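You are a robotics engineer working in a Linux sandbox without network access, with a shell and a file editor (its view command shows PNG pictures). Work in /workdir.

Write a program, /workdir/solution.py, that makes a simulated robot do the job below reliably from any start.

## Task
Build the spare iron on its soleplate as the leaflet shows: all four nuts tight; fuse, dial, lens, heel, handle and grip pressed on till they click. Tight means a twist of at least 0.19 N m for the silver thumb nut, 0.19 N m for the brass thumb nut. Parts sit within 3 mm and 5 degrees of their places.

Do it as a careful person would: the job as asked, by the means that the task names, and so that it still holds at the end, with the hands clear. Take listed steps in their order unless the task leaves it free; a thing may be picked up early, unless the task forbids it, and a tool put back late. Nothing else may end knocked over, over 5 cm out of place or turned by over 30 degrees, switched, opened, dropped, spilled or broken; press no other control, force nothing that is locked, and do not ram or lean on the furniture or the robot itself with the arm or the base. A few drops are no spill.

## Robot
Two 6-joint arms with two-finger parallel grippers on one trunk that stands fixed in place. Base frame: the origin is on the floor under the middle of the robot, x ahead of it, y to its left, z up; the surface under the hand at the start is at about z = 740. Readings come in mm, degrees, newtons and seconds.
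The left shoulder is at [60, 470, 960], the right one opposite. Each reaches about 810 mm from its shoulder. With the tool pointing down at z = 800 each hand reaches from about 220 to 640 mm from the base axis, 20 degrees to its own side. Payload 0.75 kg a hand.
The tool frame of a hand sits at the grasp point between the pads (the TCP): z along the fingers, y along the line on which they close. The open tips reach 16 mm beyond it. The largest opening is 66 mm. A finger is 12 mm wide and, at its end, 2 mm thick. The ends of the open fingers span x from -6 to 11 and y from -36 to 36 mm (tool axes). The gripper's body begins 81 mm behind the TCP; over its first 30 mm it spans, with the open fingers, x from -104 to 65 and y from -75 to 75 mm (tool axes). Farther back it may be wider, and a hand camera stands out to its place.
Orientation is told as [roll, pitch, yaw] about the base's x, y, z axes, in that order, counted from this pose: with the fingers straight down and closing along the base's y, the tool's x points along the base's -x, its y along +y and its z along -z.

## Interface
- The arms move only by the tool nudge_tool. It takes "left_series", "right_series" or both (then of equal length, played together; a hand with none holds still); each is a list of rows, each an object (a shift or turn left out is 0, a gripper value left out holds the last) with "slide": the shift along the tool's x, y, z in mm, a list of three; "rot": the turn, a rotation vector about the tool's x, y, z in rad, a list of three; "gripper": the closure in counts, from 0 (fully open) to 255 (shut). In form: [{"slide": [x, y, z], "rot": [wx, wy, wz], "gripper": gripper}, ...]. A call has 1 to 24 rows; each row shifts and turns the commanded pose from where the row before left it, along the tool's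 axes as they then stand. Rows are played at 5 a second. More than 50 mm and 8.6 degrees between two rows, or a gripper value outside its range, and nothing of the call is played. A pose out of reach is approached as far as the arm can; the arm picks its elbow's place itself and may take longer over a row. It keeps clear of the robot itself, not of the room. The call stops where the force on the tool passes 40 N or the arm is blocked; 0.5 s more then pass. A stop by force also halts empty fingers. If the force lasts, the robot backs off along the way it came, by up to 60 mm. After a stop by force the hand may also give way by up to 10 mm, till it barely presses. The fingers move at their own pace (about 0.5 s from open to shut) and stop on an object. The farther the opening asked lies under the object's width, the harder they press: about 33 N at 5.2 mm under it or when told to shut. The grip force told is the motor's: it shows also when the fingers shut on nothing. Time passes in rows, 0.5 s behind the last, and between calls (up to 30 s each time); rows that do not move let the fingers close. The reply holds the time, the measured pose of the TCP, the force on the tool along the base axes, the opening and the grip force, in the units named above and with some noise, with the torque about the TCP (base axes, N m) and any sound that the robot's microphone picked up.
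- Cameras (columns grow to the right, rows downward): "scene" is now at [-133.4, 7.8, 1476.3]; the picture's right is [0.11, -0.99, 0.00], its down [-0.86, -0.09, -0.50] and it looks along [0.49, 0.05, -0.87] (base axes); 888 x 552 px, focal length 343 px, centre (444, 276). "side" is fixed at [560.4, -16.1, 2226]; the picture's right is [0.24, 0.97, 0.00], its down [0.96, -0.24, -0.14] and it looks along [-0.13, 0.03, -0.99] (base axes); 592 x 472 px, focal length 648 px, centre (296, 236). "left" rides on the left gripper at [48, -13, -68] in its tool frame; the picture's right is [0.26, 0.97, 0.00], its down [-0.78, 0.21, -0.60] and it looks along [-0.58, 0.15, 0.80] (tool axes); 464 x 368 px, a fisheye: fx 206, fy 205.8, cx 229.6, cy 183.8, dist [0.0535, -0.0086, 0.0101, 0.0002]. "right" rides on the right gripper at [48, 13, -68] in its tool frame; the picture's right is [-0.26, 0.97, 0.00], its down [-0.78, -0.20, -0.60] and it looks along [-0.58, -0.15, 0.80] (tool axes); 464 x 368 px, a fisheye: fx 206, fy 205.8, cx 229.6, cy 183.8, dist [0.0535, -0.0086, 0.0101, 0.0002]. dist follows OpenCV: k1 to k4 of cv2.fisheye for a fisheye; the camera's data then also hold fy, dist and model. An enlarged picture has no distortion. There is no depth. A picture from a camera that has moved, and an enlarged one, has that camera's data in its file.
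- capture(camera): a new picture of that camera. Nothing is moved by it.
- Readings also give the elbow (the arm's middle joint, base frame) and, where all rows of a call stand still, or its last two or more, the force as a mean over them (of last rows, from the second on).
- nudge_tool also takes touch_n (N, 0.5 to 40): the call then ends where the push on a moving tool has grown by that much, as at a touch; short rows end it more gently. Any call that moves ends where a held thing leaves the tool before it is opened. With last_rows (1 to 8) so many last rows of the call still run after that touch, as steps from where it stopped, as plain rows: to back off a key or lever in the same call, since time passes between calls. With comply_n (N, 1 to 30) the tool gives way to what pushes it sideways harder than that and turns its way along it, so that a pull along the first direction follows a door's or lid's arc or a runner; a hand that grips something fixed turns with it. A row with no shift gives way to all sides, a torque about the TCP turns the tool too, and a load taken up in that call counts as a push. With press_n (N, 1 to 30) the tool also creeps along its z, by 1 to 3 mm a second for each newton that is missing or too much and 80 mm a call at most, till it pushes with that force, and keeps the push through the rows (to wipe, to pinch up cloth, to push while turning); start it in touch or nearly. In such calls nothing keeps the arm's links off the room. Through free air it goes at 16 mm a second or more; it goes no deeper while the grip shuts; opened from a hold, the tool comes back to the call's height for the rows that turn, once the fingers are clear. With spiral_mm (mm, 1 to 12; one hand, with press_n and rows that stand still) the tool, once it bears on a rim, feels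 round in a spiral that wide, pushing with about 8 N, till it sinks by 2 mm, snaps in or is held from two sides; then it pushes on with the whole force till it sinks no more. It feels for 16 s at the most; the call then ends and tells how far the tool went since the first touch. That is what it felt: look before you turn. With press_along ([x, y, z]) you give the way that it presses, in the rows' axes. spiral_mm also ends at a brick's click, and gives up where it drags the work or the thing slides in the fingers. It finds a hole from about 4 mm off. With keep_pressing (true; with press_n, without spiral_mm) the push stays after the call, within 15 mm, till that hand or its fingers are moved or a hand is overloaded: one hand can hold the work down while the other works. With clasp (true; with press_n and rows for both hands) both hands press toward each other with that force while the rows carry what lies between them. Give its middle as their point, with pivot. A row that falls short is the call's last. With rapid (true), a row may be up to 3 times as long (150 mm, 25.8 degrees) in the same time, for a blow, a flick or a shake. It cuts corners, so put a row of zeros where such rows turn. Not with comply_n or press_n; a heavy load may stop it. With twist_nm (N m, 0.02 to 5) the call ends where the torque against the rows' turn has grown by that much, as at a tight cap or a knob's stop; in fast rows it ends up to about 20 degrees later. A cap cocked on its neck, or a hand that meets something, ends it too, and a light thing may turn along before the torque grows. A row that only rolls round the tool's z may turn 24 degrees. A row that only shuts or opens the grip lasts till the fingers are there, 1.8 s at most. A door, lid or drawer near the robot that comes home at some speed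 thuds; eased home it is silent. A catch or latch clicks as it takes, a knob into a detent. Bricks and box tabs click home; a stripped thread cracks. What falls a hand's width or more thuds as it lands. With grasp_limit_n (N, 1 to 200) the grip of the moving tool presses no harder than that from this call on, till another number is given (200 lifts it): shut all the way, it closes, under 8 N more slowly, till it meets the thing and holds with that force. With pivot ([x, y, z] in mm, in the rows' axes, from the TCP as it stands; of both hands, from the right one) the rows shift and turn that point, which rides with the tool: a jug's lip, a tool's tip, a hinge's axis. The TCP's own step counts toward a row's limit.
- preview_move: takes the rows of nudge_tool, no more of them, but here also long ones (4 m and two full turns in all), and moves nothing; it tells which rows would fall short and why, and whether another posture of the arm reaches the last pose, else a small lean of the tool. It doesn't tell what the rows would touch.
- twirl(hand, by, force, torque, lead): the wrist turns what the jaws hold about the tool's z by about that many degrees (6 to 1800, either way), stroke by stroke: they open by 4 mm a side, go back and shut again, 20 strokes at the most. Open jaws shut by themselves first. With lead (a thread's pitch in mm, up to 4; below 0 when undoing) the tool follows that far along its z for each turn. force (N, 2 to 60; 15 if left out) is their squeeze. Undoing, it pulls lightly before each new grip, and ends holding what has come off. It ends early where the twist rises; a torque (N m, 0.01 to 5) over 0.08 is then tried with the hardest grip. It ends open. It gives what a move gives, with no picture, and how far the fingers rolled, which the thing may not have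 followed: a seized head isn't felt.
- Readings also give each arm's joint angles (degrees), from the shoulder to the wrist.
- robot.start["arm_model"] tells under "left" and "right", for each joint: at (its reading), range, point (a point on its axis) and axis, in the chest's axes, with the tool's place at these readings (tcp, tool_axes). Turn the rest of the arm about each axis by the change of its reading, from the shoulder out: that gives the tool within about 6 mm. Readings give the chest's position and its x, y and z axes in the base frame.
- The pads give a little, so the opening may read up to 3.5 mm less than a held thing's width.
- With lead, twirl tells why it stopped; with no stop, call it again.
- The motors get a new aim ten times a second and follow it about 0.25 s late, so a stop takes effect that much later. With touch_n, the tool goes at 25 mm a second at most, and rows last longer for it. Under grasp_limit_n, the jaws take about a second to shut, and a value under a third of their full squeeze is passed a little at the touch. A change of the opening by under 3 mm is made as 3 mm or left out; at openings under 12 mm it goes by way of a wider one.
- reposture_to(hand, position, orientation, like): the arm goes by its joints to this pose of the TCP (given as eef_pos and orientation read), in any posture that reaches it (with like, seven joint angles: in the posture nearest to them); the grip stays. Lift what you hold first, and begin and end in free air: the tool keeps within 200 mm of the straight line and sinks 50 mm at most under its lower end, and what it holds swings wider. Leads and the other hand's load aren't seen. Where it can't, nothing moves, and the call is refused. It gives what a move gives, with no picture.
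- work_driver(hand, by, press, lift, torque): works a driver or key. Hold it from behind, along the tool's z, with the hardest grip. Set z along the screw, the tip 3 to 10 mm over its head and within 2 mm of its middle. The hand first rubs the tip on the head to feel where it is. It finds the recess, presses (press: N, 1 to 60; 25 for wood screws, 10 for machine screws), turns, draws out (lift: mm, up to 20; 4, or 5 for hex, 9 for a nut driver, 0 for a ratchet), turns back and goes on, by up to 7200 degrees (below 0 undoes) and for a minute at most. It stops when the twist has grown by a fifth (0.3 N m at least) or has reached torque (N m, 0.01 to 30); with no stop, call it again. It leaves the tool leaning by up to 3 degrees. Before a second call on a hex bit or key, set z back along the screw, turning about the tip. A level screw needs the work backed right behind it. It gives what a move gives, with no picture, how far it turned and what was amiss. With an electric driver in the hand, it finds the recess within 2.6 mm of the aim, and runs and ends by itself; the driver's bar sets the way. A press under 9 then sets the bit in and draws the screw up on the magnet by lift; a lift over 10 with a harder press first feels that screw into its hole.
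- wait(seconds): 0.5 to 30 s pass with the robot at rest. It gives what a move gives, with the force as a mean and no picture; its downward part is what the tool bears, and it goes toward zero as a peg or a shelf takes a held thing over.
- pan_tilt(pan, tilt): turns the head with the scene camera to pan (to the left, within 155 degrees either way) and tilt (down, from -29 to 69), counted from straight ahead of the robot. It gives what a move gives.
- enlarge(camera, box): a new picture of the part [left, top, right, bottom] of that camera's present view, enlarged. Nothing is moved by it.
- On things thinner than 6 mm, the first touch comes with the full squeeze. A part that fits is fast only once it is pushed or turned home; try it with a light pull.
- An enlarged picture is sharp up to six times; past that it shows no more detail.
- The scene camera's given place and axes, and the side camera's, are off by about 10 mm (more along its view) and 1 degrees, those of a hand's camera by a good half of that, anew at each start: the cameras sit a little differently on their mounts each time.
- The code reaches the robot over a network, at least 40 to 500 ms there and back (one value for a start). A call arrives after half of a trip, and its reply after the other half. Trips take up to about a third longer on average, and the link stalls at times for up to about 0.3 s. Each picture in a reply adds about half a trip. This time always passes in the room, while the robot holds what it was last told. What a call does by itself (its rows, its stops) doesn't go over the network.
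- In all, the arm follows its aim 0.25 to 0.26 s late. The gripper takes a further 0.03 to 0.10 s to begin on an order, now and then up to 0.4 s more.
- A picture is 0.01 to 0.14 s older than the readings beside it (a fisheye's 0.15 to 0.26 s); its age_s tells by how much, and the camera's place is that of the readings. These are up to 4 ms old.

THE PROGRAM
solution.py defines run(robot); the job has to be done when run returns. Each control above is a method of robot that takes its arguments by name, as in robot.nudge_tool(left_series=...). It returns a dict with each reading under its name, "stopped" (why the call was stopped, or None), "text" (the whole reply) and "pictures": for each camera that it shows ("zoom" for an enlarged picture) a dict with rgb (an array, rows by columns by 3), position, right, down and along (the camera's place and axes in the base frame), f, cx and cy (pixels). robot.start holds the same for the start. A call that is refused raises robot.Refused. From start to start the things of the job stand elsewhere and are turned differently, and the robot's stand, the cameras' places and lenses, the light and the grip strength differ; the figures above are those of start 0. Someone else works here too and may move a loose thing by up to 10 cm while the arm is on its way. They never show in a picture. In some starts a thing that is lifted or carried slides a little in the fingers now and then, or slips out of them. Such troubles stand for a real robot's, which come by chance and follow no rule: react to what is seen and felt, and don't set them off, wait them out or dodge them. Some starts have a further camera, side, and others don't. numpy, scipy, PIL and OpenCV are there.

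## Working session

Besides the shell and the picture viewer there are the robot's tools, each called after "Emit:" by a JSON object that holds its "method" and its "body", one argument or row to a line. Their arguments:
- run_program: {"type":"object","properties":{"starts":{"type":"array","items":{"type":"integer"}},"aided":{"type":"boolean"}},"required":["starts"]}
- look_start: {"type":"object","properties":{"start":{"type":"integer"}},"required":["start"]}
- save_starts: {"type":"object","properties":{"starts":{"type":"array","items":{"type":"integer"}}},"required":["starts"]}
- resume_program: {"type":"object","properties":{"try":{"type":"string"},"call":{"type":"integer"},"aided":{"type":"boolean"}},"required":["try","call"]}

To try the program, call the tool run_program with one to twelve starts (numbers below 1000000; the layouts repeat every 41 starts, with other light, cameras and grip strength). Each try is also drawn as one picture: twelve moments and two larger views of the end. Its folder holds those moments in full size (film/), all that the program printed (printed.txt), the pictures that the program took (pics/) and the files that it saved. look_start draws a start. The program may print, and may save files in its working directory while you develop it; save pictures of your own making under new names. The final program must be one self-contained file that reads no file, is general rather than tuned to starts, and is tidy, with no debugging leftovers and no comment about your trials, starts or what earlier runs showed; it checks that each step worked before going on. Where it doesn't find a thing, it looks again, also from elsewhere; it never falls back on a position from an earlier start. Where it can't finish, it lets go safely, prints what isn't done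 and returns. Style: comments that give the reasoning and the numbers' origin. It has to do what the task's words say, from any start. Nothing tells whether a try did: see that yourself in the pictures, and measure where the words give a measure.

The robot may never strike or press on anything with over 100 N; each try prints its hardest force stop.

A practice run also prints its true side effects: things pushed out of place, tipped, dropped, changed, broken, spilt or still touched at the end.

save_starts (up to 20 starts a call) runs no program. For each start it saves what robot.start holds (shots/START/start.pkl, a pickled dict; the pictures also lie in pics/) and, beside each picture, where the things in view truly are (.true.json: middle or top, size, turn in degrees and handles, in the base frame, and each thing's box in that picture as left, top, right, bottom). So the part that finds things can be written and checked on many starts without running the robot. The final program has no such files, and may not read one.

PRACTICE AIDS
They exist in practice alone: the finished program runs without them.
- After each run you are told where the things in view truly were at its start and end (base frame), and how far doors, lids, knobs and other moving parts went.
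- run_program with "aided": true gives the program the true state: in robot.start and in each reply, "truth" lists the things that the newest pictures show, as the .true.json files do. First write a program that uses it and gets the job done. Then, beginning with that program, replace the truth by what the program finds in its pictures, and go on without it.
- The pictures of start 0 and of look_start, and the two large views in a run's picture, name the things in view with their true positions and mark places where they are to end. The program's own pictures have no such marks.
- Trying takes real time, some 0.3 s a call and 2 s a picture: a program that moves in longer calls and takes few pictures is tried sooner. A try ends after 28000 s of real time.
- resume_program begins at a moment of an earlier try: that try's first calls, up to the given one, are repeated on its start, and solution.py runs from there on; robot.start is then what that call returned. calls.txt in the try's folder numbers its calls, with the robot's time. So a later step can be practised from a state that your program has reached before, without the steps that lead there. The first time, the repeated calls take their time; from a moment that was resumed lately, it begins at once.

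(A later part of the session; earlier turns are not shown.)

```bash
cd /workdir && cat src/80_job* && cat dev/e15.py dev/note.py dev/common.py
```

```text
# ---------------------------------------------------------------------------------------------------------------------
# The job
# ---------------------------------------------------------------------------------------------------------------------

class Step:
    """A step of the leaflet. The part's origin goes to (x, 0, z). It comes in sideways above the height over, and on
    the way down meets its guide (the soleplate, unless a part is named) at the height entry. Then it rests, or is
    screwed down a thread of some pitch, or stops 2 mm short till it is pressed at a spot (x, y) of its own, and clicks.
    If it stays higher than it should by more than snag, it is caught on an edge."""

    def __init__(self, name, x, z, entry, over=0.0, guide=None, pitch=None, spot=None, snag=3.0):
        self.name, self.kind, self.home = name, KINDS[name], shift(x, 0, z)
        self.entry, self.over = entry - z, max(over, entry) - z
        self.guide, self.pitch, self.spot, self.snag = guide, pitch, spot, snag + 2 * bool(spot)
        self.drop = 0 if spot else 4  # unless it has to be pushed, a part may be let go of a little too high
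        self.part, self.tight, self.done, self.presses = None, False, False, 0

    def twin(self, T):
        """The twin of a pose that is turned most like home."""
        twins = T @ self.kind.twins
        return twins[np.trace(inv(self.home) @ twins, axis1=1, axis2=2).argmax()]

    def error(self, T):
        """How far a pose is beside home and above it, and by how many degrees it is turned from it."""
        off = inv(self.home) @ self.twin(T)
        middle = apply(off, self.kind.shape.middle) - self.kind.shape.middle
        turned = angle_between(off[:3, 2], UP) if self.kind.round else np.linalg.norm(vector_of(off))
        return np.hypot(*middle[:2]), middle[2], math.degrees(turned)


def leaflet():
    return [Step("element", 0, SOLE_TOP, STUD_TOP),
            Step("insulator", 0, 29.8, STUD_TOP),
            Step("pressure plate", 0, 33.8, STUD_TOP),
            *(Step("silver nut", x, 41.8, STUD_TOP, pitch=1.25) for x in STUDS),
            Step("terminal block", -82, SOLE_TOP, 35.2, 45),
            Step("thermostat", -10, 41.8, 47.4, 53, "pressure plate"),
            *(Step("spacer", x, 52.8, STUD_TOP) for x in STUDS),
            Step("fuse", -82, 39.8, 45.5, guide="terminal block", spot=(0, 0)),
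            Step("skirt", 0, 19.8, SOLE_TOP, STUD_TOP, snag=1.4),  # it can ride on the soleplate's 2 mm step
            Step("hood", 0, 44.8, 59.2, STUD_TOP),
            *(Step("brass nut", x, 73.8, STUD_TOP, pitch=1.0) for x in STUDS),
            Step("heel", -85.1, 73.8, 82.8, 115, "hood", spot=(6, 0)),
            Step("lens", 62.3, 73.8, 80.3, guide="hood", spot=(0, 0)),
            Step("dial", -10, 74.8, 82.8, 85, "thermostat", spot=(0, 0)),
            Step("handle", 0, 73.8, 84.8, 87, spot=(-10, 0)),
            Step("grip", 0, 124.0, 129.2, guide="handle", spot=(-23, 0))]


# Where to feel for a hole that was missed: on two rings, within the 1.3 mm that the narrowest chamfer catches.
SEARCH = [r * np.array([math.cos(a), math.sin(a)]) for r, n in ((1.4, 5), (2.8, 9)) for a in np.arange(n) * 2 * math.pi / n]
ROUND = np.array([rot_z(-rad(angle)) for angle in range(0, 360, 5)])  # clockwise, as a nut is done up
NUT_OPENING = 35.0
TWIST = 0.25  # N m: above the 0.19 that is asked for, and below the 0.35 at which a nut turns in the fingers


class Job(Hands):
    def __init__(self, robot):
        super().__init__(robot)
        self.steps = leaflet()

    def build(self):
        self.prepare([step.kind for step in self.steps])
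        for step in self.steps:
            self.do(step)

    def do(self, step):
        """Works at a step, by whatever its part's state calls for, till a look shows it done."""
        trouble = None
        for _ in range(24):
            try:
                if trouble:
                    self.recover(step, trouble)
                elif step.part is None or not step.part.fitted:
                    self.fetch(step)
                    self.put_on(step)
                elif step.pitch:
                    self.screw(step)
                else:
                    self.press(step)
                trouble = None
                if step.part is not None and step.part.fitted and self.check(step):
                    break
            except Trouble as raised:
                note("TROUBLE", step, raised)
                trouble = raised
        else:
            raise Trouble(f"the {step.name} could not be fitted" + (f": {trouble}" if trouble else ""))
        # Its guides hold a part closer to its home than a picture can tell.
        step.done, step.part.T = True, step.home
        self.scene.map_heights()
        if step.name in ("skirt", "hood"):
            self.scene.stand += step.kind.shape.moved(step.home)

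    def recover(self, step, trouble):
        """Gets the hand free, has a fresh look at the table, and finds the part again if it is lost."""
        part, arm, lost = self.handled, self.active, isinstance(trouble, Missing)
        if self.holding():
            self.let_go()
        elif self.held is not None:
            part.T, self.held, arm.load, lost = step.home if part.fitted else arm.tool() @ self.in_hand, None, 0.0, True
        if arm is not None and self.scene.room().hand_gap(arm.tool(), OPEN, 4) < 10:
            self.withdraw()
        if lost and part in self.scene.loose():
            self.scene.forget(part)
            self.look_round(part.kind, part.middle())
        else:
            self.look_round()

    def check(self, step):
        """Whether the step is done: the part is seen at home and, unless it only rests, has clicked or is tight. One that
        three looks from different sides do not show on its guides counts as loose again."""
        part, seen, placed = step.part, False, step.part.T
        fast = step.tight or step.spot and any(arm.clicked for arm in self.arms)
        # From where the hand let go, the camera sees too little of the largest parts.
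        first = (0, 25) if part.shape.radius > 90 or self.active is None else ()
        self.use(self.active or self.arms[int(step.home[0, 3] > 0)])
        part.doubt = doubt((1.2, 1.2, 5 if step.pitch else 2), 2)
        for swings in (first, (50, 0), (-50, 20)):
            if self.examine_from_about(part, swings) if swings else self.examine(part):
                seen, (beside, above, turned) = True, step.error(part.T)
                note("check", part, beside, above, turned, fast)
                if fast:  # it can't have locked anywhere but at home, so it only has to be there still
                    if beside < 5 and above < 5:
                        return True
                elif step.spot or step.pitch:  # ready to be pressed or screwed
                    if step.presses < 3 and beside < 4 and turned < 12 and above < step.entry + 1:
                        return False
                elif beside < 3 and turned < 4.5 and above < 2.2:
                    return True
        part.fitted, step.presses, step.tight = False, 0, False
        if not seen:
            part.T = placed
            raise Missing(f"the {part.name} is not on its place")
        return False

    # Putting on ---------------------------------------------------------------------------------------------------

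    def fetch(self, step):
        """Takes up a part for the step, in a hold in which it can be put on."""
        for _ in range(10):
            parts = [part for part in self.scene.loose() if part.kind is step.kind]
            if not parts:
                step.part = None
                if not self.look_round(step.kind):
                    raise Trouble(f"the {step.name} is nowhere to be seen")
                continue
            goal = Station(step.kind, step.home, self.arms, step.over + 14).check(self.scene.room(*parts), step.drop)
            routes = [(plan(part, self.arms, self.scene.room(part), self.tried, goal), part) for part in parts]
            route, step.part = min(routes, key=lambda pair: pair[0].cost if pair[0] else np.inf)
            note("route", step, *((route.cost, route.arm, step.kind.grasps.index(route.grasp), route.target is not None and route.target[:3, 3]) if route else ()))
            if route is None:
                self.make_way(step.part, goal)
            elif self.pick(step.part, route):
                if route.target is None:
                    return
                if not self.set_down(route.target):
                    self.put_aside()
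        raise Trouble(f"the {step.name} can't be got into a hold that fits it")

    def find_home(self, step, views, home):
        """Where the step's part belongs by what the views show of the thing that guides it, if they show enough."""
        guide = next((other.part for other in self.steps if other.name == step.guide), None)
        shape, T = (SOLE, np.eye(4)) if guide is None else (guide.shape, guide.T)
        screens = [self.active.blinds(), *self.scene.screens(guide), *[(SOLE, np.eye(4))] * (guide is not None)]
        found = fit(views, shape, T, doubt((0.9, 0.9, 0.4), (0.15, 0.15, 0.3 if guide is None else 0.7)), screens, (6, 4, 3))
        note("guide", step, found, views, shape)
        if found.support < 0.3 or found.count < 25:
            return home
        moved = found.T @ inv(T)  # the guide is level, whatever the fit says
        return shift(*apply(moved, step.home[:3, 3])[:2], step.home[2, 3]) @ rot_z(vector_of(moved)[2])

    def put_on(self, step):
        """Brings the held part over its place, lowers it onto its guides, starts or presses it, and lets go."""
        arm, part = self.active, self.held
        for either in self.arms:
            either.clicked = False
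        twin = self.best_twin(step.home, step.over + 14, step.drop, (45, 90, 135) if step.pitch else ())
        if twin is None:
            self.tried += self.tried[-1:] * 2
            raise Trouble(f"the {part.name} is not held so that it can be put on")
        home, hover = step.home, shift(0, 0, step.over + 14) @ step.home @ twin @ inv(self.in_hand)
        lookout = self.lookout(hover)
        if lookout is not None:
            self.go(lookout)
            home = self.find_home(step, self.views_of(apply(home, part.shape.points)), home)
        self.go(hover)
        if step.over > step.entry + 20:
            self.check_hold(self.views_of(self.held_points()))
            arm.settle(shift(0, 0, step.over + 8) @ step.home @ twin @ inv(self.in_hand), within=1.5)
            arm.line(shift(0, 0, step.entry + 10) @ step.home @ twin @ inv(self.in_hand), 40)
        for _ in range(3):
            views = self.views_of(np.vstack([self.held_points(), self.held_points() - 14 * UP]))
            self.check_hold(views)
            home = self.find_home(step, views, home)
            goal = home @ twin @ inv(self.in_hand)
            point = apply(self.in_hand @ inv(twin), (0, 0, 0))  # the place on the tool that is to meet the guide
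            room = self.scene.room(part)
            rise = max(needed_rise(room, goal, self.grasp.width, step.drop)[0], min(-room.hand_gap(goal, arm.width, 1), step.drop))
            arm.line(shift(0, 0, step.entry + 7) @ goal, 60)
            arm.settle(shift(0, 0, step.entry + 4) @ goal, point)
            part.fitted = True
            if self.enter(step, goal, point, rise):
                return self.release()
            part.fitted = False
            arm.line(shift(0, 0, step.entry + 12) @ goal, 60)
        part.studied = False
        raise Trouble(f"the {part.name} does not go on")

    def enter(self, step, goal, point, rise):
        """Lowers the part to the goal, or to so far above it as the fingers must stay. False if it misses its guides."""
        arm, radius = self.active, step.kind.shape.radius
        entered = max(step.entry - (2.5 if step.spot else 3.7), rise + 1)
        height = arm.lower(goal, point, entered - 0.8, 2.5, 7, SEARCH)
        note("entry", step, height, step.entry, arm.offset(goal, point), rise)
        if height > entered + 1:
            arm.stir(goal, point, radius, 2.2)
            height = arm.lower(goal, point, entered - 0.8, 2.5)
            note("stirred in", step, height)
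        if height > entered + 1:
            return False
        height = arm.lower(goal, point, rise - 0.5, 6 if step.entry > 20 else 3)
        for reach in () if step.pitch else (1.5, 2.2, 3.0):
            if height > rise + step.snag:
                note("snag", step, height, rise)
                arm.stir(goal, point, radius, reach)
                height = arm.lower(goal, point, rise - 0.5)
        note("seat", step, height, rise, arm.offset(goal, point))
        if step.pitch:
            self.start_thread(step, shift(0, 0, height) @ goal)
        # A push through a hold that is off to one side would tip the part; it is then pressed from above instead.
        elif step.spot and np.hypot(*(apply(inv(self.in_hand), TIP)[:2] - step.spot)) < 25:
            self.push(goal, point)
        return True

    # Clicking -----------------------------------------------------------------------------------------------------

    def push(self, goal, point):
        """Pushes a point of the tool down toward the goal, harder and harder, till something clicks."""
        arm = self.active
        # The task gives 6 to 24 N for such fits. The reading holds up to 8 N of friction, and shows about half of each
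        # newton that is asked for.
        for force in range(12, 80, 8):
            if arm.clicked:
                break
            height = arm.offset(goal, point)[2]
            stopped = arm.step(shift(0, 0, height - 1) @ goal, force, point, lead=0.5)
            note("push", "", force, arm.offset(goal, point), arm.force, stopped, arm.clicked)
            if stopped or arm.force[2] > 32 or arm.offset(goal, point)[2] < -5:
                break

    def press(self, step):
        """Presses a part that sits on its guides home with the shut fingertips."""
        part, room = step.part, self.scene.room()
        step.presses += 1
        spot = apply(part.T, (*step.spot, 0))
        spot[2] = room.top(spot, 1)
        poses = np.array([pointing(spot + 5 * math.sin(rad(lean)) * UP, rad(heading), rad(lean), rad(roll))
                          for lean in (0, 10, 20, 30, 40, 48) for heading in range(0, 360, 15) for roll in (0, 90, 180, 270)])
        costs = np.array([strain(arm, poses, 30) + 0.3 * (arm is not self.active) for arm in self.arms])
        reached = np.isfinite(costs).any(0)
        costs[:, reached] += np.where(room.hand_gap(shift(0, 0, 3) @ poses[reached], 0) > 0, 0, np.inf)
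        if not np.isfinite(costs.min()):
            raise Trouble(f"no hand can press the {part.name}")
        side, best = np.unravel_index(costs.argmin(), costs.shape)
        self.use(self.arms[side])
        arm = self.active
        self.go(shift(0, 0, 30) @ poses[best], 0)
        self.views_of(part.points())
        arm.line(shift(0, 0, 8) @ poses[best], 60)
        arm.settle(shift(0, 0, 5) @ poses[best])
        arm.lower(poses[best], end=-step.entry)
        self.push(shift(0, 0, -step.error(part.T)[1]) @ poses[best], TIP)
        arm.rise(HOVER)
        arm.grip(OPEN)

    # Screwing -----------------------------------------------------------------------------------------------------

    @staticmethod
    def arcs(arm, poses, room):
        """For each of the tool's poses round a nut, by how many more it can go on: half a turn at the most."""
        q = arm.joints(poses)
        good = joint_room(q) > rad(3)
        good[good] = room.hand_gap(poses[good], NUT_OPENING - 2) > -0.5
        good &= np.roll(good, -1) & (abs(np.roll(q, -1, 0) - q).max(1) < rad(13))
        return np.array([np.argmin(np.append(np.roll(good, -k)[:36], False)) for k in range(len(poses))])

    def start_thread(self, step, T):
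        """Turns the nut as far as the present hold allows, pushing lightly, so that it catches before it is let go of."""
        arm = self.active
        poses = step.home @ ROUND @ inv(step.home) @ T
        count = self.arcs(arm, poses, self.scene.room(step.part))[0]
        note("start", step, count * 5)
        if count:
            arm.follow(arm.timed(arm.joints(poses[:count + 1]), 150), push=4)

    def screw(self, step):
        """Does the nut up stroke by stroke, till the twist stops two strokes in a row with the nut seen to be down."""
        nut, room, choices = step.part, self.scene.room(step.part), []
        for arm, grasp in itertools.product(self.arms, step.kind.grasps):
            if grasp.T[0, 2] > -1e-6:  # leaning the other way is the same as half a turn further round
                counts = self.arcs(arm, step.home @ ROUND @ grasp.T, room)
                merit = counts.max() * (1 if arm is self.active else 0.8) - 8 * angle_between(grasp.T[:3, 2], -UP)
                longest = np.nonzero(counts == counts.max())[0]
                choices.append((merit - 99 * (counts.max() < 3), arm, grasp, longest[len(longest) // 2], counts.max()))
        _, arm, grasp, first, count = max(choices, key=lambda choice: choice[0])
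        note("arc", step, arm.side, count * 5, math.degrees(angle_between(grasp.T[:3, 2], -UP)))
        if count < 3:
            raise Trouble(f"no hand has room to turn the {step.name}")
        poses = step.home @ np.roll(ROUND, -first, 0)[:count + 1] @ grasp.T
        height = max(step.error(nut.T)[1], 0)
        self.use(arm)
        self.go(shift(0, 0, height + 35) @ poses[0], NUT_OPENING)
        self.views_of(nut.points())
        arm.line(shift(0, 0, height + 12) @ poses[0])
        if arm.lower(poses[0], end=height, stride=4) > height + 3.5:
            raise Trouble(f"the fingers do not get down round the {step.name}")
        turned_when_down = 0.0
        for _ in range(14):
            turns, stops = self.strokes(poses, height, step.pitch)
            nut.T, nut.doubt = shift(0, 0, max(height - turns * step.pitch, 0)) @ step.home, doubt((0.7, 0.7, 2), 1.5)
            if not self.examine(nut):
                break
            before, height = height, max(step.error(nut.T)[1], 0)
            note("screwed", step, turns, stops, height, before - height)
            # A weak grip slips on a nut that is tight, before the twist is felt.
            turned_when_down += turns * (max(before, height) < 1)
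            step.tight = height < 2.2 if stops == 2 else turned_when_down > 4
            if step.tight or stops == 2 or before - height < 0.3 * turns * step.pitch and height > 1:
                break
        self.withdraw()

    def strokes(self, poses, height, pitch):
        """Turns a nut that is so high above its seat by two turns or so, and ends with the fingers open round it.
        Returns the turns made and the number of strokes in a row that the twist has stopped."""
        arm, turns, stops = self.active, 0.0, 0
        while turns < 2 and stops < 2:
            heights = np.maximum(height - pitch * (turns + np.arange(len(poses)) / len(ROUND)), 0)
            path = arm.joints(np.array([shift(0, 0, z) @ T for z, T in zip(heights, poses)]))
            stopped = arm.follow(arm.timed(path, 150, 11), 0, rapid=True, twist_nm=TWIST)
            reached = abs(path - arm.q).max(1).argmin()
            if stopped:
                note("stop", "", stopped[:75], reached * 5, heights[reached], arm.torque[2] * 100, arm.width)
            if stopped and "torque" not in stopped:
                arm.grip(NUT_OPENING)
                raise Trouble(f"the hand was stopped while turning ({stopped})")
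            turns += reached / len(ROUND)
            stops = (stops + 1 if reached < 12 else 1) if stopped else 0
            back = arm.joints(shift(0, 0, heights[reached]) @ poses[max(reached, 1)::-1])
            arm.follow(arm.timed(back, 150, 13), NUT_OPENING, rapid=True)
        return turns, stops

    # Ending -------------------------------------------------------------------------------------------------------

    def finish(self):
        """Lets go of anything that is still held, and takes the hands clear."""
        if self.holding():
            self.let_go()
        self.use(None)


def run(robot):
    job = Job(robot)
    for stage in (job.build, job.finish):
        try:
            stage()
        except (Trouble, robot.Refused) as trouble:
            print("Stopped:", trouble)
    left = [step.name for step in job.steps if not step.done]
    print("Not done: " + ", ".join(left) if left else "The iron is built.")
import fcntl,traceback,resource,contextlib
@contextlib.contextmanager
def slot(n=3):
    f=open('/tmp/slot%d.lock'%(os.getpid()%n),'w'); fcntl.flock(f,fcntl.LOCK_EX)
    try: yield
    finally: f.close()
_find=Search.find
def find_locked(s,kinds):
    NOTE['s']=NOTE.get('s',0)+1
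    if kinds and (NOTE['s']>1): dump('s%03d'%NOTE['s'],[s.view],kinds=[k.name for k in kinds])
    n=len(s.scene.parts)
    with slot(): left=_find(s,kinds)
    if kinds and NOTE['s']>1: note('search','s%03d'%NOTE['s'],*['%s %.2f/%.2f at %s up %s'%(p.name,p.found.support,p.fill,p.middle().round(),p.T[2,:3].round(1)) for p in s.scene.parts[n:]])
    return left
Search.find=find_locked
class Late(Exception): pass
_play=Arm.play; PLAY_LOG=open('play.txt','w') if START>=0 else None
def play_logged(s,aims,opening=None,**k):
    try: return _play(s,aims,opening,**k)
    finally:
        PLAY_LOG.write(' '.join(['%d %d %d'%(s.robot.n,s.way,len(aims))]+['%.5f'%x for x in (*aims[-1],*s.q,*s.moving,s.load,*s.reply[s.side+'_force'],*s.reply[s.side+'_torque'],s.width)])+'\n'); PLAY_LOG.flush()
Arm.play=play_logged
def run(robot):
    robot=Spy(robot); job=Job(robot); NOTE['job']=job
    plan_=PLANS.get(START,PLANS.get(None)); t0=time.process_time(); res=[]
    _do=job.do; count={}
    def do(step):
        if not count:
            for f in plan_ or ():
                if callable(f): f(job)
        count[step.name]=count.get(step.name,0)+1
        if plan_ is not None and count[step.name]>plan_.count(step.name): return
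        c0=job.arms[0].reply['clock']; c0=max(a.reply['clock'] for a in job.arms); note('STEP',step)
        try: _do(step); ok='ok'
        except Trouble as e:
            ok='FAIL'; note('FAILED',step,e)
            if plan_ is None: raise
            job.recover(step,e)
        finally: res.append('%s:%s%.0f'%(step.name[:5],'' if step.done else 'FAIL',max(a.reply['clock'] for a in job.arms)-c0))
    job.do=do
    _note=Spy.note
    def tick(r):
        _note(robot,r)
        if r.get('clock',0)>LIMIT and not NOTE.get('late'): NOTE['late']=1; raise Late()
    robot.note=tick
    for stage in (job.build,job.finish):
        try: stage()
        except (Trouble,robot.Refused,Late) as e: print('Stopped',repr(e)[:150]); note('STOP','',repr(e))
        except Exception as e: print('CRASH',repr(e)[:150]); note('CRASH','',traceback.format_exc())
    print(' '.join(res),'cpu %.0f mem %d'%(time.process_time()-t0,resource.getrusage(0).ru_maxrss/1024))
NOTE={'n':0,'job':None,'f':open('notes.txt','w') if 'start' in os.getcwd() else None}
def overlay(view,items,screens):
    k=200/np.percentile(view.rgb.max(2),97); img=np.clip(view.rgb*max(k,1),0,255).astype(np.uint8)
    for sh,T in items:
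        E=Edges(view,sh,T,screens,500)
        for q in np.round(E.p).astype(int): img[q[1],q[0]]=(255,0,255)
    return img
def note(tag,who,*a):
    job=NOTE['job']; arm=job.active
    head='#%d t%.0f %s %s %s'%(job.robot.n,arm.reply['clock'] if arm else 0,arm.side[0] if arm else '-',tag,getattr(who,'name',who))
    if a and isinstance(a[0],Fit):
        f,views=a[0],a[1]; shape=a[2] if len(a)>2 else who.shape; NOTE['n']+=1
        txt='[%d] sup %.2f n%d step %s %s'%(NOTE['n'],f.support,f.count,f.step[:3].round(1),np.degrees(f.step[3:]).round(1))
        img=overlay(views[0],[(shape,f.T)],[arm.blinds()] if arm else [])
        cv2.putText(img,'%d %s'%(NOTE['n'],tag),(4,14),0,.5,(255,0,0),1)
        os.makedirs('fits',exist_ok=True); cv2.imwrite('fits/%03d.jpg'%NOTE['n'],img[...,::-1],[1,92])
    else: txt=' '.join(('%.1f'%x if isinstance(x,(float,np.floating)) else str(np.round(x,1)) if isinstance(x,np.ndarray) else str(x)) for x in a)
    NOTE['f'].write(head+' '+txt+'\n'); NOTE['f'].flush()
def pack(v):
    d={k:x for k,x in v.__dict__.items() if k in('T','f','centre','dist','gains','q','size','seen')}; d['png']=cv2.imencode('.png',v.rgb)[1]; return d
def dump(name,views,**k):
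    job=NOTE['job']; sc=job.scene; arm=job.active; os.makedirs('pk',exist_ok=True)
    k.update(views=[pack(v) for v in views],parts=[(p.name,p.T,p.fitted) for p in sc.parts],boards=sc.boards,leaflet=sc.leaflet,base=sc.head.base,
             tool=arm and arm.tool(),width=arm and arm.width,in_hand=job.in_hand,as_taken=job.as_taken,truth=job.robot.last)
    pickle.dump(k,open('pk/%s.pkl'%name,'wb'))
_note0=note
def note(tag,who,*a):
    _note0(tag,who,*a)
    if tag in('hold','examine') and isinstance(a[0],Fit): dump('%03d'%NOTE['n'],a[1],tag=tag,name_=who.name,prior=who.T,doubt=who.doubt,found=a[0].T,fitted=who.fitted)
import os,pickle,time
np.set_printoptions(suppress=True,precision=2,linewidth=200)
START=int(os.getcwd().split('start')[-1]) if 'start' in os.getcwd() else -1
LOG=[]
def keep(tag,v,**k):
    ok,buf=cv2.imencode('.png',v.rgb)
    LOG.append(dict(tag=tag,png=buf,T=v.T.copy(),f=v.f,centre=v.centre,dist=v.dist,gains=v.gains,q=getattr(v,'q',None),**k))
def save():
    pickle.dump(LOG,open('log.pkl','wb'))
class Spy:
    def __init__(s,robot):
        s.r=robot; s.start=robot.start; s.Refused=robot.Refused; s.f=open('spy.txt','w'); s.n=0; s.truth={}; s.last=[]; s.note(robot.start)
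    def note(s,r):
        t=r.get('truth')
        if t:
            s.last=t if isinstance(t,list) else t.get('things',[])
            for x in (t if isinstance(t,list) else t.get('things',[])): s.truth[(x['name'],tuple(x['centre']))]=x
    def __getattr__(s,name):
        def call(**k):
            r=getattr(s.r,name)(**k); s.n+=1; s.note(r)
            s.f.write('#%d %s %s\n'%(s.n,name,{a:(len(b) if a.endswith('series') else b) for a,b in k.items()}))
            if name not in('capture','enlarge'): s.f.write('   '+' | '.join(l for l in r['text'].splitlines() if not l.startswith(('chest','head pan')) and not any(w in l for w in('_elbow','_orientation','_eef_pos')))[:900]+'\n')
            s.f.flush(); return r
        return call
```

```bash
cd /workdir && cat src/40_arm*
```

```text
# ---------------------------------------------------------------------------------------------------------------------
# The arms. All poses here are true poses in the bench's axes; joint angles are those that the motors read.
# ---------------------------------------------------------------------------------------------------------------------

# Links, from robot.start["arm_model"]: the upper arm is cranked, 300 mm along and 60 mm across.
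UPPER_ARM, CRANK, FOREARM, HAND = math.hypot(300, 60), math.atan2(60, 300), 300.0, 199.8
DOWN = np.diag([-1.0, 1.0, -1.0])  # the tool's axes at roll, pitch and yaw 0
# A little inside the real ranges (the shoulder's ends at 70), and away from a straight elbow (11) and wrist (0).
JOINT_RANGE = np.radians([[-120, 120], [-80, 69], [28, 155], [-130, 130], [7, 120], [-171, 171]])
STIFFNESS = np.array([150, 500, 400, 150, 115, 30]) * 1e3  # N mm per radian, from pressing on the table


def spin(axis, angles):
    """Rotation matrices about y (1) or z (2) for an array of angles."""
    R = np.zeros((*np.shape(angles), 3, 3))
    i, j = (axis + 1) % 3, (axis + 2) % 3
    R[..., axis, axis] = 1
    R[..., i, i] = R[..., j, j] = np.cos(angles)
    R[..., j, i] = np.sin(angles)
    R[..., i, j] = -R[..., j, i]
    return R


def forward(q):
    """The tool's pose from the shoulder, for one set of joint angles or an array of them."""
    q = np.moveaxis(np.asarray(q), -1, 0)
    waist = spin(2, q[0])
    forearm = waist @ spin(1, q[1] + q[2])
    T = np.zeros((*q.shape[1:], 4, 4))
    T[..., :3, :3] = forearm @ spin(2, q[3]) @ spin(1, q[4]) @ spin(2, q[5])
    T[..., :3, 3] = UPPER_ARM * (waist @ spin(1, q[1] + CRANK))[..., 2] + FOREARM * forearm[..., 2] + HAND * T[..., :3, 2]
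    T[..., 3, 3] = 1
    return T


def inverse(T):
    """The joint angles (elbow up, wrist bent down) for poses from the shoulder. Toward a pose that is beyond
    reach the arm stretches till its elbow is 14 degrees from straight."""
    x, y, z = np.moveaxis(T[..., :3, 3] - HAND * T[..., :3, 2], -1, 0)
    bend = np.arccos(np.clip((x * x + y * y + z * z - UPPER_ARM ** 2 - FOREARM ** 2) / (2 * UPPER_ARM * FOREARM), -1, 0.97))
    waist, elbow = np.arctan2(y, x), bend + CRANK
    shoulder = np.arctan2(np.hypot(x, y), z) - np.arctan2(FOREARM * np.sin(bend), UPPER_ARM + FOREARM * np.cos(bend)) - CRANK
    M = np.swapaxes(spin(2, waist) @ spin(1, shoulder + elbow), -1, -2) @ T[..., :3, :3]
    return np.stack([waist, shoulder, elbow, np.arctan2(M[..., 1, 2], M[..., 0, 2]),
                     np.arccos(np.clip(M[..., 2, 2], -1, 1)), np.arctan2(M[..., 2, 1], -M[..., 2, 0])], -1)


def wrist_radius(q):
    return UPPER_ARM * np.sin(q[..., 1] + CRANK) + FOREARM * np.sin(q[..., 1] + q[..., 2])


def range_left(q):
    """How far (radians) the joint nearest to the end of its range is from it; negative beyond it."""
    return np.minimum(q - JOINT_RANGE[:, 0], JOINT_RANGE[:, 1] - q).min(-1)


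def joint_room(q):
    """The same, where the wrist must also clear the trunk: it stays 135 mm ahead of the shoulders, at 100 mm a radian."""
    return np.minimum(range_left(q), (wrist_radius(q) * np.cos(q[..., 0]) - 135) / 100)


def eased(length):
    """Fractions of a way that is so many full rows long: it starts within two rows and stops within three."""
    for n in itertools.count(1):
        k = np.arange(n)
        steps = np.minimum(1, np.minimum((k + 1) / 2, (n - k) / 3))
        if steps.sum() >= length:
            return np.cumsum(steps) / steps.sum()


class Trouble(Exception):
    """A step did not go as planned."""


class Missing(Trouble):
    """A part is not where it was thought to be."""


class Arm:
    """One arm with its hand camera.

    The readings are some degrees off the true pose. A Kalman filter learns why from every picture of the bench. Its
    state is the offset of each joint, the part of that which changes with posture, the sag of three joints, and small
    errors in the places of the shoulder and of the tool.
    """
    OFFSETS, LOCAL, SAG, SHOULDER, TOOL = slice(0, 6), slice(6, 12), slice(12, 15), slice(15, 21), slice(21, 27)
    LOCAL_SPREAD = np.radians([0.08, 0.1, 0.1, 0.2, 0.2, 0.2])

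    def __init__(self, robot, side):
        self.robot, self.side = robot, side
        self.way = 1 if side == "left" else -1
        self.shoulder = shift(60, 470 * self.way, 960)
        self.base = shift(0, 0, -TABLE_Z)  # the robot's base in the bench's axes, once the bench is found
        self.state = np.zeros(27)
        self.covariance = np.diag(np.square([*np.radians([1, 1.3, 1.3, 2.3, 2, 2.3]), *self.LOCAL_SPREAD,
                                             *np.radians([0.7, 0.7, 0.7]), 16, 16, 2, *np.radians([0.15, 0.15, 1]),
                                             0.5, 0.5, 0.5, *np.radians([0.3, 0.3, 0.3])]))
        self.clicked = False  # whether a click has been heard since this was last reset
        self.read(robot.start)
        self.aim, self.last_seen = self.q.copy(), self.q.copy()
        self.moving = np.ones(6)  # the way each joint was last driven
        self.adrift = False  # whether the robot has changed the commanded pose by itself
        self.shifts = 0  # the calls that have shifted the commanded pose since it was last set
        self.load = 0.0  # the weight (N) for which the commands make up
        self.wide = View(robot.start["pictures"][side])
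        self.backdrop = self.wide.rgb
        self.told_mount = self.mount = inv(self.shoulder @ forward(self.q)) @ self.wide.T

    # Where the tool is --------------------------------------------------------------------------------------------

    def read(self, reply):
        told = pose(Rotation.from_euler("xyz", reply[self.side + "_orientation"], degrees=True).as_matrix() @ DOWN,
                    reply[self.side + "_eef_pos"])
        self.q = inverse(inv(self.shoulder) @ told)
        self.width, self.squeeze = reply[self.side + "_width"], reply[self.side + "_finger_force"]
        self.force = self.base[:3, :3] @ reply[self.side + "_force"]
        self.torque = self.base[:3, :3] @ reply[self.side + "_torque"]
        self.clicked |= "snap" in reply["text"]
        self.reply = reply

    def nearness(self, q):
        """How much of the posture's own error, as last seen, still holds at q."""
        return np.exp(-np.linalg.norm((q - self.last_seen) * [1, 1, 1, 0.5, 0.5, 0.3], axis=-1, keepdims=True) / 0.35)

    def joint_errors(self, q, state):
        errors = state[self.OFFSETS] + self.nearness(q) * state[self.LOCAL]
        pitch = q[..., 1] + q[..., 2]
        errors[..., [1, 2, 4]] += state[self.SAG] * np.stack([wrist_radius(q) / 500 - 1, np.sin(pitch) - 1,
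                                                              np.sin(pitch + q[..., 4])], -1)
        return errors

    def tool(self, q=None, state=None):
        q, state = self.q if q is None else q, self.state if state is None else state
        return (from_six(state[self.SHOULDER]) @ self.base @ self.shoulder @ forward(q + self.joint_errors(q, state))
                @ from_six(state[self.TOOL]))

    def joints(self, T):
        """The joint angles that put the tool at T (one pose or an array of them)."""
        true = inverse(inv(from_six(self.state[self.SHOULDER]) @ self.base @ self.shoulder) @ T
                       @ inv(from_six(self.state[self.TOOL])))
        return true - self.joint_errors(true - self.joint_errors(true, self.state), self.state)

    def sensitivity(self, point):
        """How the hand's true pose (shift at a point, turn) changes with each number of the filter's state."""
        back = inv(self.tool())
        moves = [shift(-point) @ self.tool(state=self.state + 1e-5 * e) @ back @ shift(point) for e in np.eye(27)]
        return np.array([six(move) for move in moves]).T / 1e-5

    def uncertainty(self, point):
        """The covariance of the hand's true pose, about a point."""
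        keep = np.ones(27)
        keep[self.LOCAL] = near = self.nearness(self.q)[0]
        self.state, self.last_seen = self.state * keep, self.q.copy()
        self.covariance = self.covariance * np.outer(keep, keep)
        self.covariance[self.LOCAL, self.LOCAL] += np.diag(self.LOCAL_SPREAD ** 2) * max(1 - near ** 2, 0.01)
        J = self.sensitivity(point)
        return J @ self.covariance @ J.T

    def learn(self, found, landmark):
        """Takes in the fit of a landmark. It seemed displaced by as much as the hand truly is the other way."""
        J = self.sensitivity(landmark.middle)
        prior = np.linalg.inv(J @ self.covariance @ J.T)
        gain = self.covariance @ J.T @ prior
        self.state = self.state - gain @ found.step
        self.covariance = self.covariance - gain @ (np.linalg.inv(prior) - np.linalg.inv(prior + found.information)) @ gain.T

    # Looking ------------------------------------------------------------------------------------------------------

    def find_mount(self):
        """Finds where the camera truly sits (up to 20 mm from where it is said to) from the open fingers in its pictures.
        They are black, so the brightest that each pixel has been shows them against a pale background."""
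        picture, shape = self.robot.capture(camera=self.side)["pictures"][self.side], fingers(self.width)
        self.wide = View(picture)
        self.backdrop = np.maximum(self.backdrop, self.wide.rgb)
        # The fingers' creases can be taken for their outline, so the search goes by their silhouette alone.
        silhouette, view = (View({**picture, "rgb": rgb}, self.wide.gains)
                            for rgb in (np.dstack([cv2.subtract(self.backdrop.max(2), 70)] * 3), self.backdrop))
        silhouette.T = view.T = self.told_mount

        def borne_out(T):
            """The share of the fingertips' outline that has a paler picture outside it than inside."""
            edges = Edges(view, shape, T, count=1500)
            tips = edges.outline & (edges.X[:, 2] > -15)
            inner, outer = (view.colours((edges.p + way * edges.normals)[None])[0].mean(1) for way in (-2, 2))
            return (tips & (outer > 1.5 * inner + 10)).sum() / max(tips.sum(), 20)

        found = max((locate([silhouette], shape, shift(view.T[:3, :3] @ guess), doubt(4, 0.5), tries=1, enough=1, count=500)
                     for guess in itertools.product((-9, 0, 9), (-9, 0, 9), (-18, -6, 6, 18))),
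                    key=lambda candidate: candidate.support + (candidate.count and borne_out(candidate.T)))
        found = fit([view], shape, found.T, doubt(4, 0.5), reaches=(4, 3), count=500, prior=np.eye(4))
        note("mount", self.side, found.support, borne_out(found.T), apply(found.T, TIP) - TIP)
        if not found.count or borne_out(found.T) < 0.9:
            return False
        self.mount = inv(found.T) @ self.told_mount
        return True

    def take(self, picture):
        """A view from a picture of this hand's camera, whose told place also gives the newest joint angles."""
        view = View(picture, self.wide.gains)
        self.q = inverse(inv(self.shoulder) @ view.T @ inv(self.told_mount))
        view.q, view.T = self.q, self.tool() @ self.mount
        return view

    def look(self):
        return self.take(self.robot.capture(camera=self.side)["pictures"][self.side])

    def zoom(self, points, margin=10):
        """An enlarged view of points, at 5.5 pixels to the mm at most: finer than that, knurls hide the outlines."""
        self.wide.T = self.tool() @ self.mount
        p = np.clip(self.wide.project(points), 0, self.wide.size)
        least = self.wide.size[0] * self.wide.f[0] / 5.5 / np.linalg.norm(np.mean(points, 0) - self.wide.T[:3, 3])
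        side = float(np.clip(max(np.ptp(p, axis=0).max() + 2 * margin, least), 78, 300))
        low = np.clip((p.min(0) + p.max(0) - side) / 2, 0, self.wide.size - side)
        reply = self.robot.enlarge(camera=self.side, box=[int(b) for b in (*low, *(low + side))])
        return self.take(reply["pictures"]["zoom"])

    def blinds(self):
        """The fingers, as a screen for this hand's pictures."""
        return fingers(self.width), self.tool()

    def sight(self, landmark, views, screens, tries=6, stray=0.0):
        """Fits a landmark to the views and, if they bear it out, corrects the filter and the views' poses by it.
        It lies loose, and may have strayed by so many mm. The hand then takes its bearings from where it is now."""
        leeway = np.zeros(27)
        leeway[self.SHOULDER] = np.square([stray, stray, 0, 0, 0, stray / 300])
        self.covariance = self.covariance + np.diag(leeway)
        covariance = self.uncertainty(landmark.middle)
        for view in views:
            view.T = self.tool(view.q) @ self.mount
        found = locate(views, landmark, np.eye(4), covariance, [self.blinds(), *screens], tries, count=500)
        note("sight", "", found.support, found.count, found.step[:3], np.degrees(found.step[3:]), found.surprise)
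        # The farther it may have strayed, the more it takes to rule out a chance fit.
        if found.support < (0.5 if stray > 2 else 0.4) or found.count < (160 if stray > 2 else 60) or found.surprise > 40:
            self.covariance = self.covariance - np.diag(leeway)
            return False
        self.learn(found, landmark)
        for view in views:
            view.T = self.tool(view.q) @ self.mount
        return True

    # Moving -------------------------------------------------------------------------------------------------------

    @staticmethod
    def lag(q, moving=0):
        """How far the command must lead each joint: gravity's sag, and friction the way the joint is moving.
        Both grow at the shoulder with the arm's reach. Measured by moving each joint to and fro."""
        reach = wrist_radius(q)
        sag = np.radians([0, -0.2 - 0.0025 * reach, -0.35, 0, -0.05, 0])
        return sag + moving * np.radians([0.14, 0.42 + 0.0014 * reach, 0.35, 0.17, 0.25, 0.17])

    @staticmethod
    def give(q, point):
        """How far each joint gives way to a newton that pushes a point of the tool up, and how far (mm) that point."""
        heights = forward(q + 1e-5 * np.eye(7, 6))[:, 2] @ (*point, 1)
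        levers = (heights[:6] - heights[6]) / 1e-5
        return levers / STIFFNESS, levers @ (levers / STIFFNESS)

    def command(self, q, moving=0, push=0.0, point=TIP):
        """The angles to command for the joints to be at q, moving one way or the other, and for a push down."""
        return q + self.lag(q, moving) + self.give(q, point)[0] * (self.load - push)

    def play(self, aims, opening=None, **options):
        """Commands the joint angles, a set per row. Returns why the robot stopped, or None."""
        rows, here, longest = [], forward(self.aim), 3 if options.get("rapid") else 1
        for there in forward(np.array(aims)):
            move = inv(here) @ there
            pieces = math.ceil(max(np.linalg.norm(move[:3, 3]) / 49, np.linalg.norm(vector_of(move)) / rad(8.5), 1e-9) / longest)
            stages = [blend(here, there, k / pieces) for k in range(pieces + 1)]
            for step in (six(inv(a) @ b) for a, b in zip(stages, stages[1:])):
                rows.append({"slide": step[:3].round(4).tolist(), "rot": step[3:].round(7).tolist()})
            here = there
        if opening is not None:
            rows[0]["gripper"] = int(round(255 * (1 - min(opening, OPEN) / OPEN)))
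        self.aim, self.shifts = np.array(aims[-1]), self.shifts + 1
        for first in range(0, len(rows), 24):
            self.read(self.robot.nudge_tool(**{self.side + "_series": rows[first:first + 24]}, **options))
            stopped = self.reply["stopped"] or "out of reach" in self.reply["text"] and "a row fell short"
            if stopped:
                self.aim = self.q.copy()
                self.regain_command()
                if "left the tool" in stopped:
                    raise Missing("the part slipped out of the fingers")
                return stopped
        return None

    def place_by_joints(self, aim, **like):
        """An absolute move, after which the commanded pose is known exactly. The rows only ever shift it."""
        T = self.shoulder @ forward(aim)
        angles = Rotation.from_matrix(T[:3, :3] @ DOWN).as_euler("xyz", degrees=True)
        self.read(self.robot.reposture_to(hand=self.side, position=T[:3, 3].tolist(), orientation=angles.tolist(), **like))
        self.aim, self.adrift, self.shifts = aim, False, 0

    def start_up(self):
        """Parks beside the robot, out of the head camera's view of the bench."""
        self.parked = inverse(inv(self.shoulder) @ pose(DOWN, (230, 520 * self.way, 1050)))
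        self.place_by_joints(self.parked)

    def regain_command(self):
        """A stop leaves the commanded pose some mm from the reading. A move to where the tool is sets it anew."""
        try:
            self.place_by_joints(self.command(self.q), like=self.reply[self.side + "_joint angles"])
        except self.robot.Refused:
            self.adrift = True

    def follow(self, path, opening=None, push=0, **options):
        """Follows a path of joint angles, leading them by their lag. A new opening is made before the move."""
        if range_left(np.array(path)).min() < rad(-3.5):
            raise Trouble("a move would leave the arm's reach")
        aims, previous = [] if opening is None else [self.aim], self.q
        for q in path:
            self.moving = np.where(abs(q - previous) > rad(0.004), np.sign(q - previous), self.moving)
            aims.append(self.command(q, self.moving, push))
            previous = q
        return self.play(aims, opening, **options)

    def timed(self, waypoints, speed, pace=7.3):
        """Rows along waypoints in joint space, at a speed in mm a second and a pace in degrees a row."""
        waypoints = np.array(waypoints)
        poses = forward(waypoints)
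        turns = Rotation.from_matrix(np.swapaxes(poses[:-1, :3, :3], 1, 2) @ poses[1:, :3, :3]).magnitude()
        lengths = np.maximum(np.linalg.norm(np.diff(poses[:, :3, 3], axis=0), axis=1) / (speed / 5),
                             np.maximum(turns, abs(np.diff(waypoints, axis=0)).max(1) * 0.7) / rad(pace))
        along = np.concatenate([[0], np.cumsum(lengths + 1e-9)])
        return np.column_stack([np.interp(eased(along[-1]) * along[-1], along, joint) for joint in waypoints.T])

    def line(self, T, speed=100, **options):
        """Goes straight to a pose."""
        here = self.tool()
        return self.follow(self.timed(self.joints(np.array([blend(here, T, t) for t in np.linspace(0, 1, 9)])), speed), **options)

    def rise(self, height, speed=80):
        return self.line(shift(0, 0, height) @ self.tool(), speed)

    def hoist(self, height, weight):
        """Lifts a load of so many newtons. Friction may call for 5 more. False if it does not come up even so."""
        goal, self.load = shift(0, 0, height) @ self.tool(), weight
        stopped = self.line(goal, 80)
        note("hoist0", "", self.offset(goal))
        while not stopped and self.offset(goal)[2] < -5 and self.load < weight + 5:
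            self.load = min(self.load + (-self.offset(goal)[2] - 2) / self.give(self.q, TIP)[1], weight + 5)
            stopped = self.line(goal, 80)
        note("hoist", "", self.load, self.offset(goal), wrist_radius(self.q), np.hypot(*forward(self.q)[:2, 3]), stopped)
        self.load = weight
        return not stopped and self.offset(goal)[2] >= -5.5

    def draw_off(self, point, radius):
        """Raises a part by 12 mm off a peg. A pull aside would jam it there, so it goes by short, well-aimed steps,
        and is wiggled if it lags behind them."""
        start = self.tool()
        for height in (3, 6, 9, 12):
            self.step(shift(0, 0, height) @ start)
            note("draw", "", height, self.offset(start, point))
            if self.offset(start, point)[2] < height - 3.5:
                self.stir(shift(0, 0, height) @ start, point, radius, 1.5, push=-4)

    def step(self, T, push=0.0, point=TIP, lead=1.0):
        """One row toward a pose close by, pushing down at a point of the tool with so many newtons. lead is the share
        of the joints' friction that is made up for."""
        q = self.joints(T)
        self.moving = lead * np.clip((q - push * self.give(q, point)[0] - self.q) / rad(0.06), -1, 1)
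        return self.play([self.command(q, self.moving, push, point)])

    def offset(self, T, point=TIP):
        """How far a point of the tool is from where it would be at pose T."""
        return apply(self.tool(), point) - apply(T, point)

    def settle(self, T, point=TIP, within=0.7, rounds=4):
        """Trims the pose sideways. Each small move lands within about 0.8 mm, so it may take a few."""
        for _ in range(rounds):
            off = self.offset(T, point)
            if np.hypot(*off[:2]) < within and abs(off[2]) < 2.5:
                break
            self.step(T)

    def lower(self, T, point=TIP, end=0.0, stride=3.0, push=0.0, search=()):
        """Lets the tool down in strides till it is at the height end above pose T, and returns the height reached.

        Friction in the joints drowns the force reading, so a touch shows only as strides that make no headway. The
        tool then pushes, and slides to each of the sideways shifts in search, till it sinks again or all are tried.
        """
        lowest = height = self.offset(T, point)[2]
        stalls, side = 0, np.zeros(2)
        while height > end + 0.8 and stalls < 2 + (len(search) + 1 if push else 0):
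            if stalls < 2:
                stopped = self.step(shift(*side, max(lowest - stride, end) - 1.5 * stalls) @ T)
            else:
                side = side if stalls == 2 else search[stalls - 3]
                stopped = self.step(shift(*side, min(height, lowest + 1) - 1) @ T, push, point)
            height = self.offset(T, point)[2]
            if stopped:
                break
            stalls = 0 if height < lowest - (0.6 if stalls < 2 else 1.5) else stalls + 1
            lowest = min(lowest, height) if stalls < 3 else lowest
        return height

    def stir(self, T, point, radius, reach, push=5):
        """Wiggles a part (of that radius, at a point of the tool) that is caught on an edge, pushing it down lightly.
        It is drawn to and fro through its aim in ever new directions, reach mm each way, and twisted by as much."""
        height, beats = self.offset(T, point)[2] - 0.3 * push, 2 * math.pi * (np.arange(18) + 1)
        poses = [shift(0, 0, height) @ shift(rot_z(beat / 26 + reach)[:3, 0] * reach * math.sin(beat / 6))
                 @ turn(UP * reach / max(radius, 50) * math.sin(beat / 9), apply(T, point)) @ T for beat in beats]
        return self.follow(self.joints(np.array(poses)), push=push)

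    def relax(self):
        """Commands the pose that the tool has, so that it neither pushes nor creeps."""
        self.play([self.command(self.q)])

    def steady(self):
        """Holds still in free air. The commanded pose drifts by a mm in a hundred calls, so now and then it is set anew."""
        if self.shifts > 20:
            self.regain_command()
        else:
            self.relax()

    def grip(self, opening):
        """Opens or shuts the fingers with the arm relaxed. A stop by force halts them, and they are then told again."""
        for _ in range(3):
            if not self.play([self.command(self.q)] * 2, opening):
                return


def pointing(at, heading, lean, roll=0.0):
    """A tool pose whose fingertips are at a point, leaning toward a heading. At roll 0 the camera is underneath."""
    return shift(at) @ rot_z(heading) @ rot_y(-lean) @ pose(DOWN) @ rot_z(roll) @ shift(-TIP)


# ---------------------------------------------------------------------------------------------------------------------
# The head camera
# ---------------------------------------------------------------------------------------------------------------------

def top_view(view, xs, ys, z):
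    """The colours that a view shows on a level grid (rows along y), and where it shows any."""
    X, Y = np.meshgrid(xs, ys)
    p = view.project(np.dstack([X, Y, np.full_like(X, z)]))
    return view.colours(p), view.inside(p, 1)


class Head:
    def __init__(self, robot):
        self.robot = robot
        self.wide = self.base = None

    def find_bench(self):
        """Finds the bench, and so the robot's base in the bench's axes. Other head angles are tried if need be."""
        for pan, tilt in ((0, 50), (0, 42), (12, 52), (-12, 52), (0, 60)):
            self.robot.pan_tilt(pan=pan, tilt=tilt)
            view = self.wide = View(self.robot.capture(camera="scene")["pictures"]["scene"])
            guess = self.rough_bench(view)
            found = locate([view], BENCH, guess, doubt(12, (1, 1, 2.5)), tries=6, enough=0.6, count=600)
            if found.support > 0.4 and found.count > 300:
                # The table is level and its height known; the rest of the fit's pose is the camera's error.
                level = shift(*found.T[:2, 3], TABLE_Z) @ rot_z(math.atan2(found.T[1, 0], found.T[0, 0]))
                view.T, self.base = inv(found.T) @ view.T, inv(level)
                return
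        raise Trouble("the jig and its boards are not in sight")

    @staticmethod
    def rough_bench(view, cell=6):
        """Slides and turns the pattern of two wooden boards with the slate jig between them over the table."""
        xs, ys = np.arange(-300, 1300, cell, float), np.arange(-900, 900, cell, float)
        colours, seen = top_view(view, xs, ys, TABLE_Z + BOARD_TOP)
        picture = ((likeness(colours, np.array(WOOD)) - likeness(colours, np.array(SLATE))) * seen).astype(np.float32)
        half = 85
        X, Y = np.meshgrid(*[np.arange(-half, half + 1) * cell] * 2)
        best = (-np.inf,)
        for yaw in np.radians(np.arange(-180, 180, 3)):
            x, y = X * math.cos(yaw) + Y * math.sin(yaw), Y * math.cos(yaw) - X * math.sin(yaw)
            beyond = np.maximum(abs(abs(x) - 305) - 150, abs(y + 20) - 165)  # distance outside the nearer board
            pattern = (beyond < 0) * 1.0 - (beyond > 0) * (beyond < 30) - (abs(x) < 128) * (abs(y) < 80) * 1.5
            scores = cv2.matchTemplate(picture, pattern.astype(np.float32), cv2.TM_CCORR)
            row, column = np.unravel_index(scores.argmax(), scores.shape)
            best = max(best, (scores[row, column], xs[column + half], ys[row + half], yaw))
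        return shift(best[1], best[2], TABLE_Z) @ rot_z(best[3])

    def enlarge(self, middle, width):
        """An enlarged view, so many pixels of the wide one across, about one of its pixels."""
        size = np.minimum(self.wide.size * width / self.wide.size[0], self.wide.size)
        low = np.clip(middle - size / 2, 0, self.wide.size - size)
        reply = self.robot.enlarge(camera="scene", box=[int(b) for b in (*low, *(low + size))])
        view = View(reply["pictures"]["zoom"], self.wide.gains)
        view.T = self.wide.T
        return view

    def zoom(self, points, margin=8):
        p = self.wide.project(points)
        extent = (np.ptp(p, axis=0) + 2 * margin) / self.wide.size
        return self.enlarge((p.min(0) + p.max(0)) / 2, self.wide.size[0] * max(*extent, 1 / 6))
```

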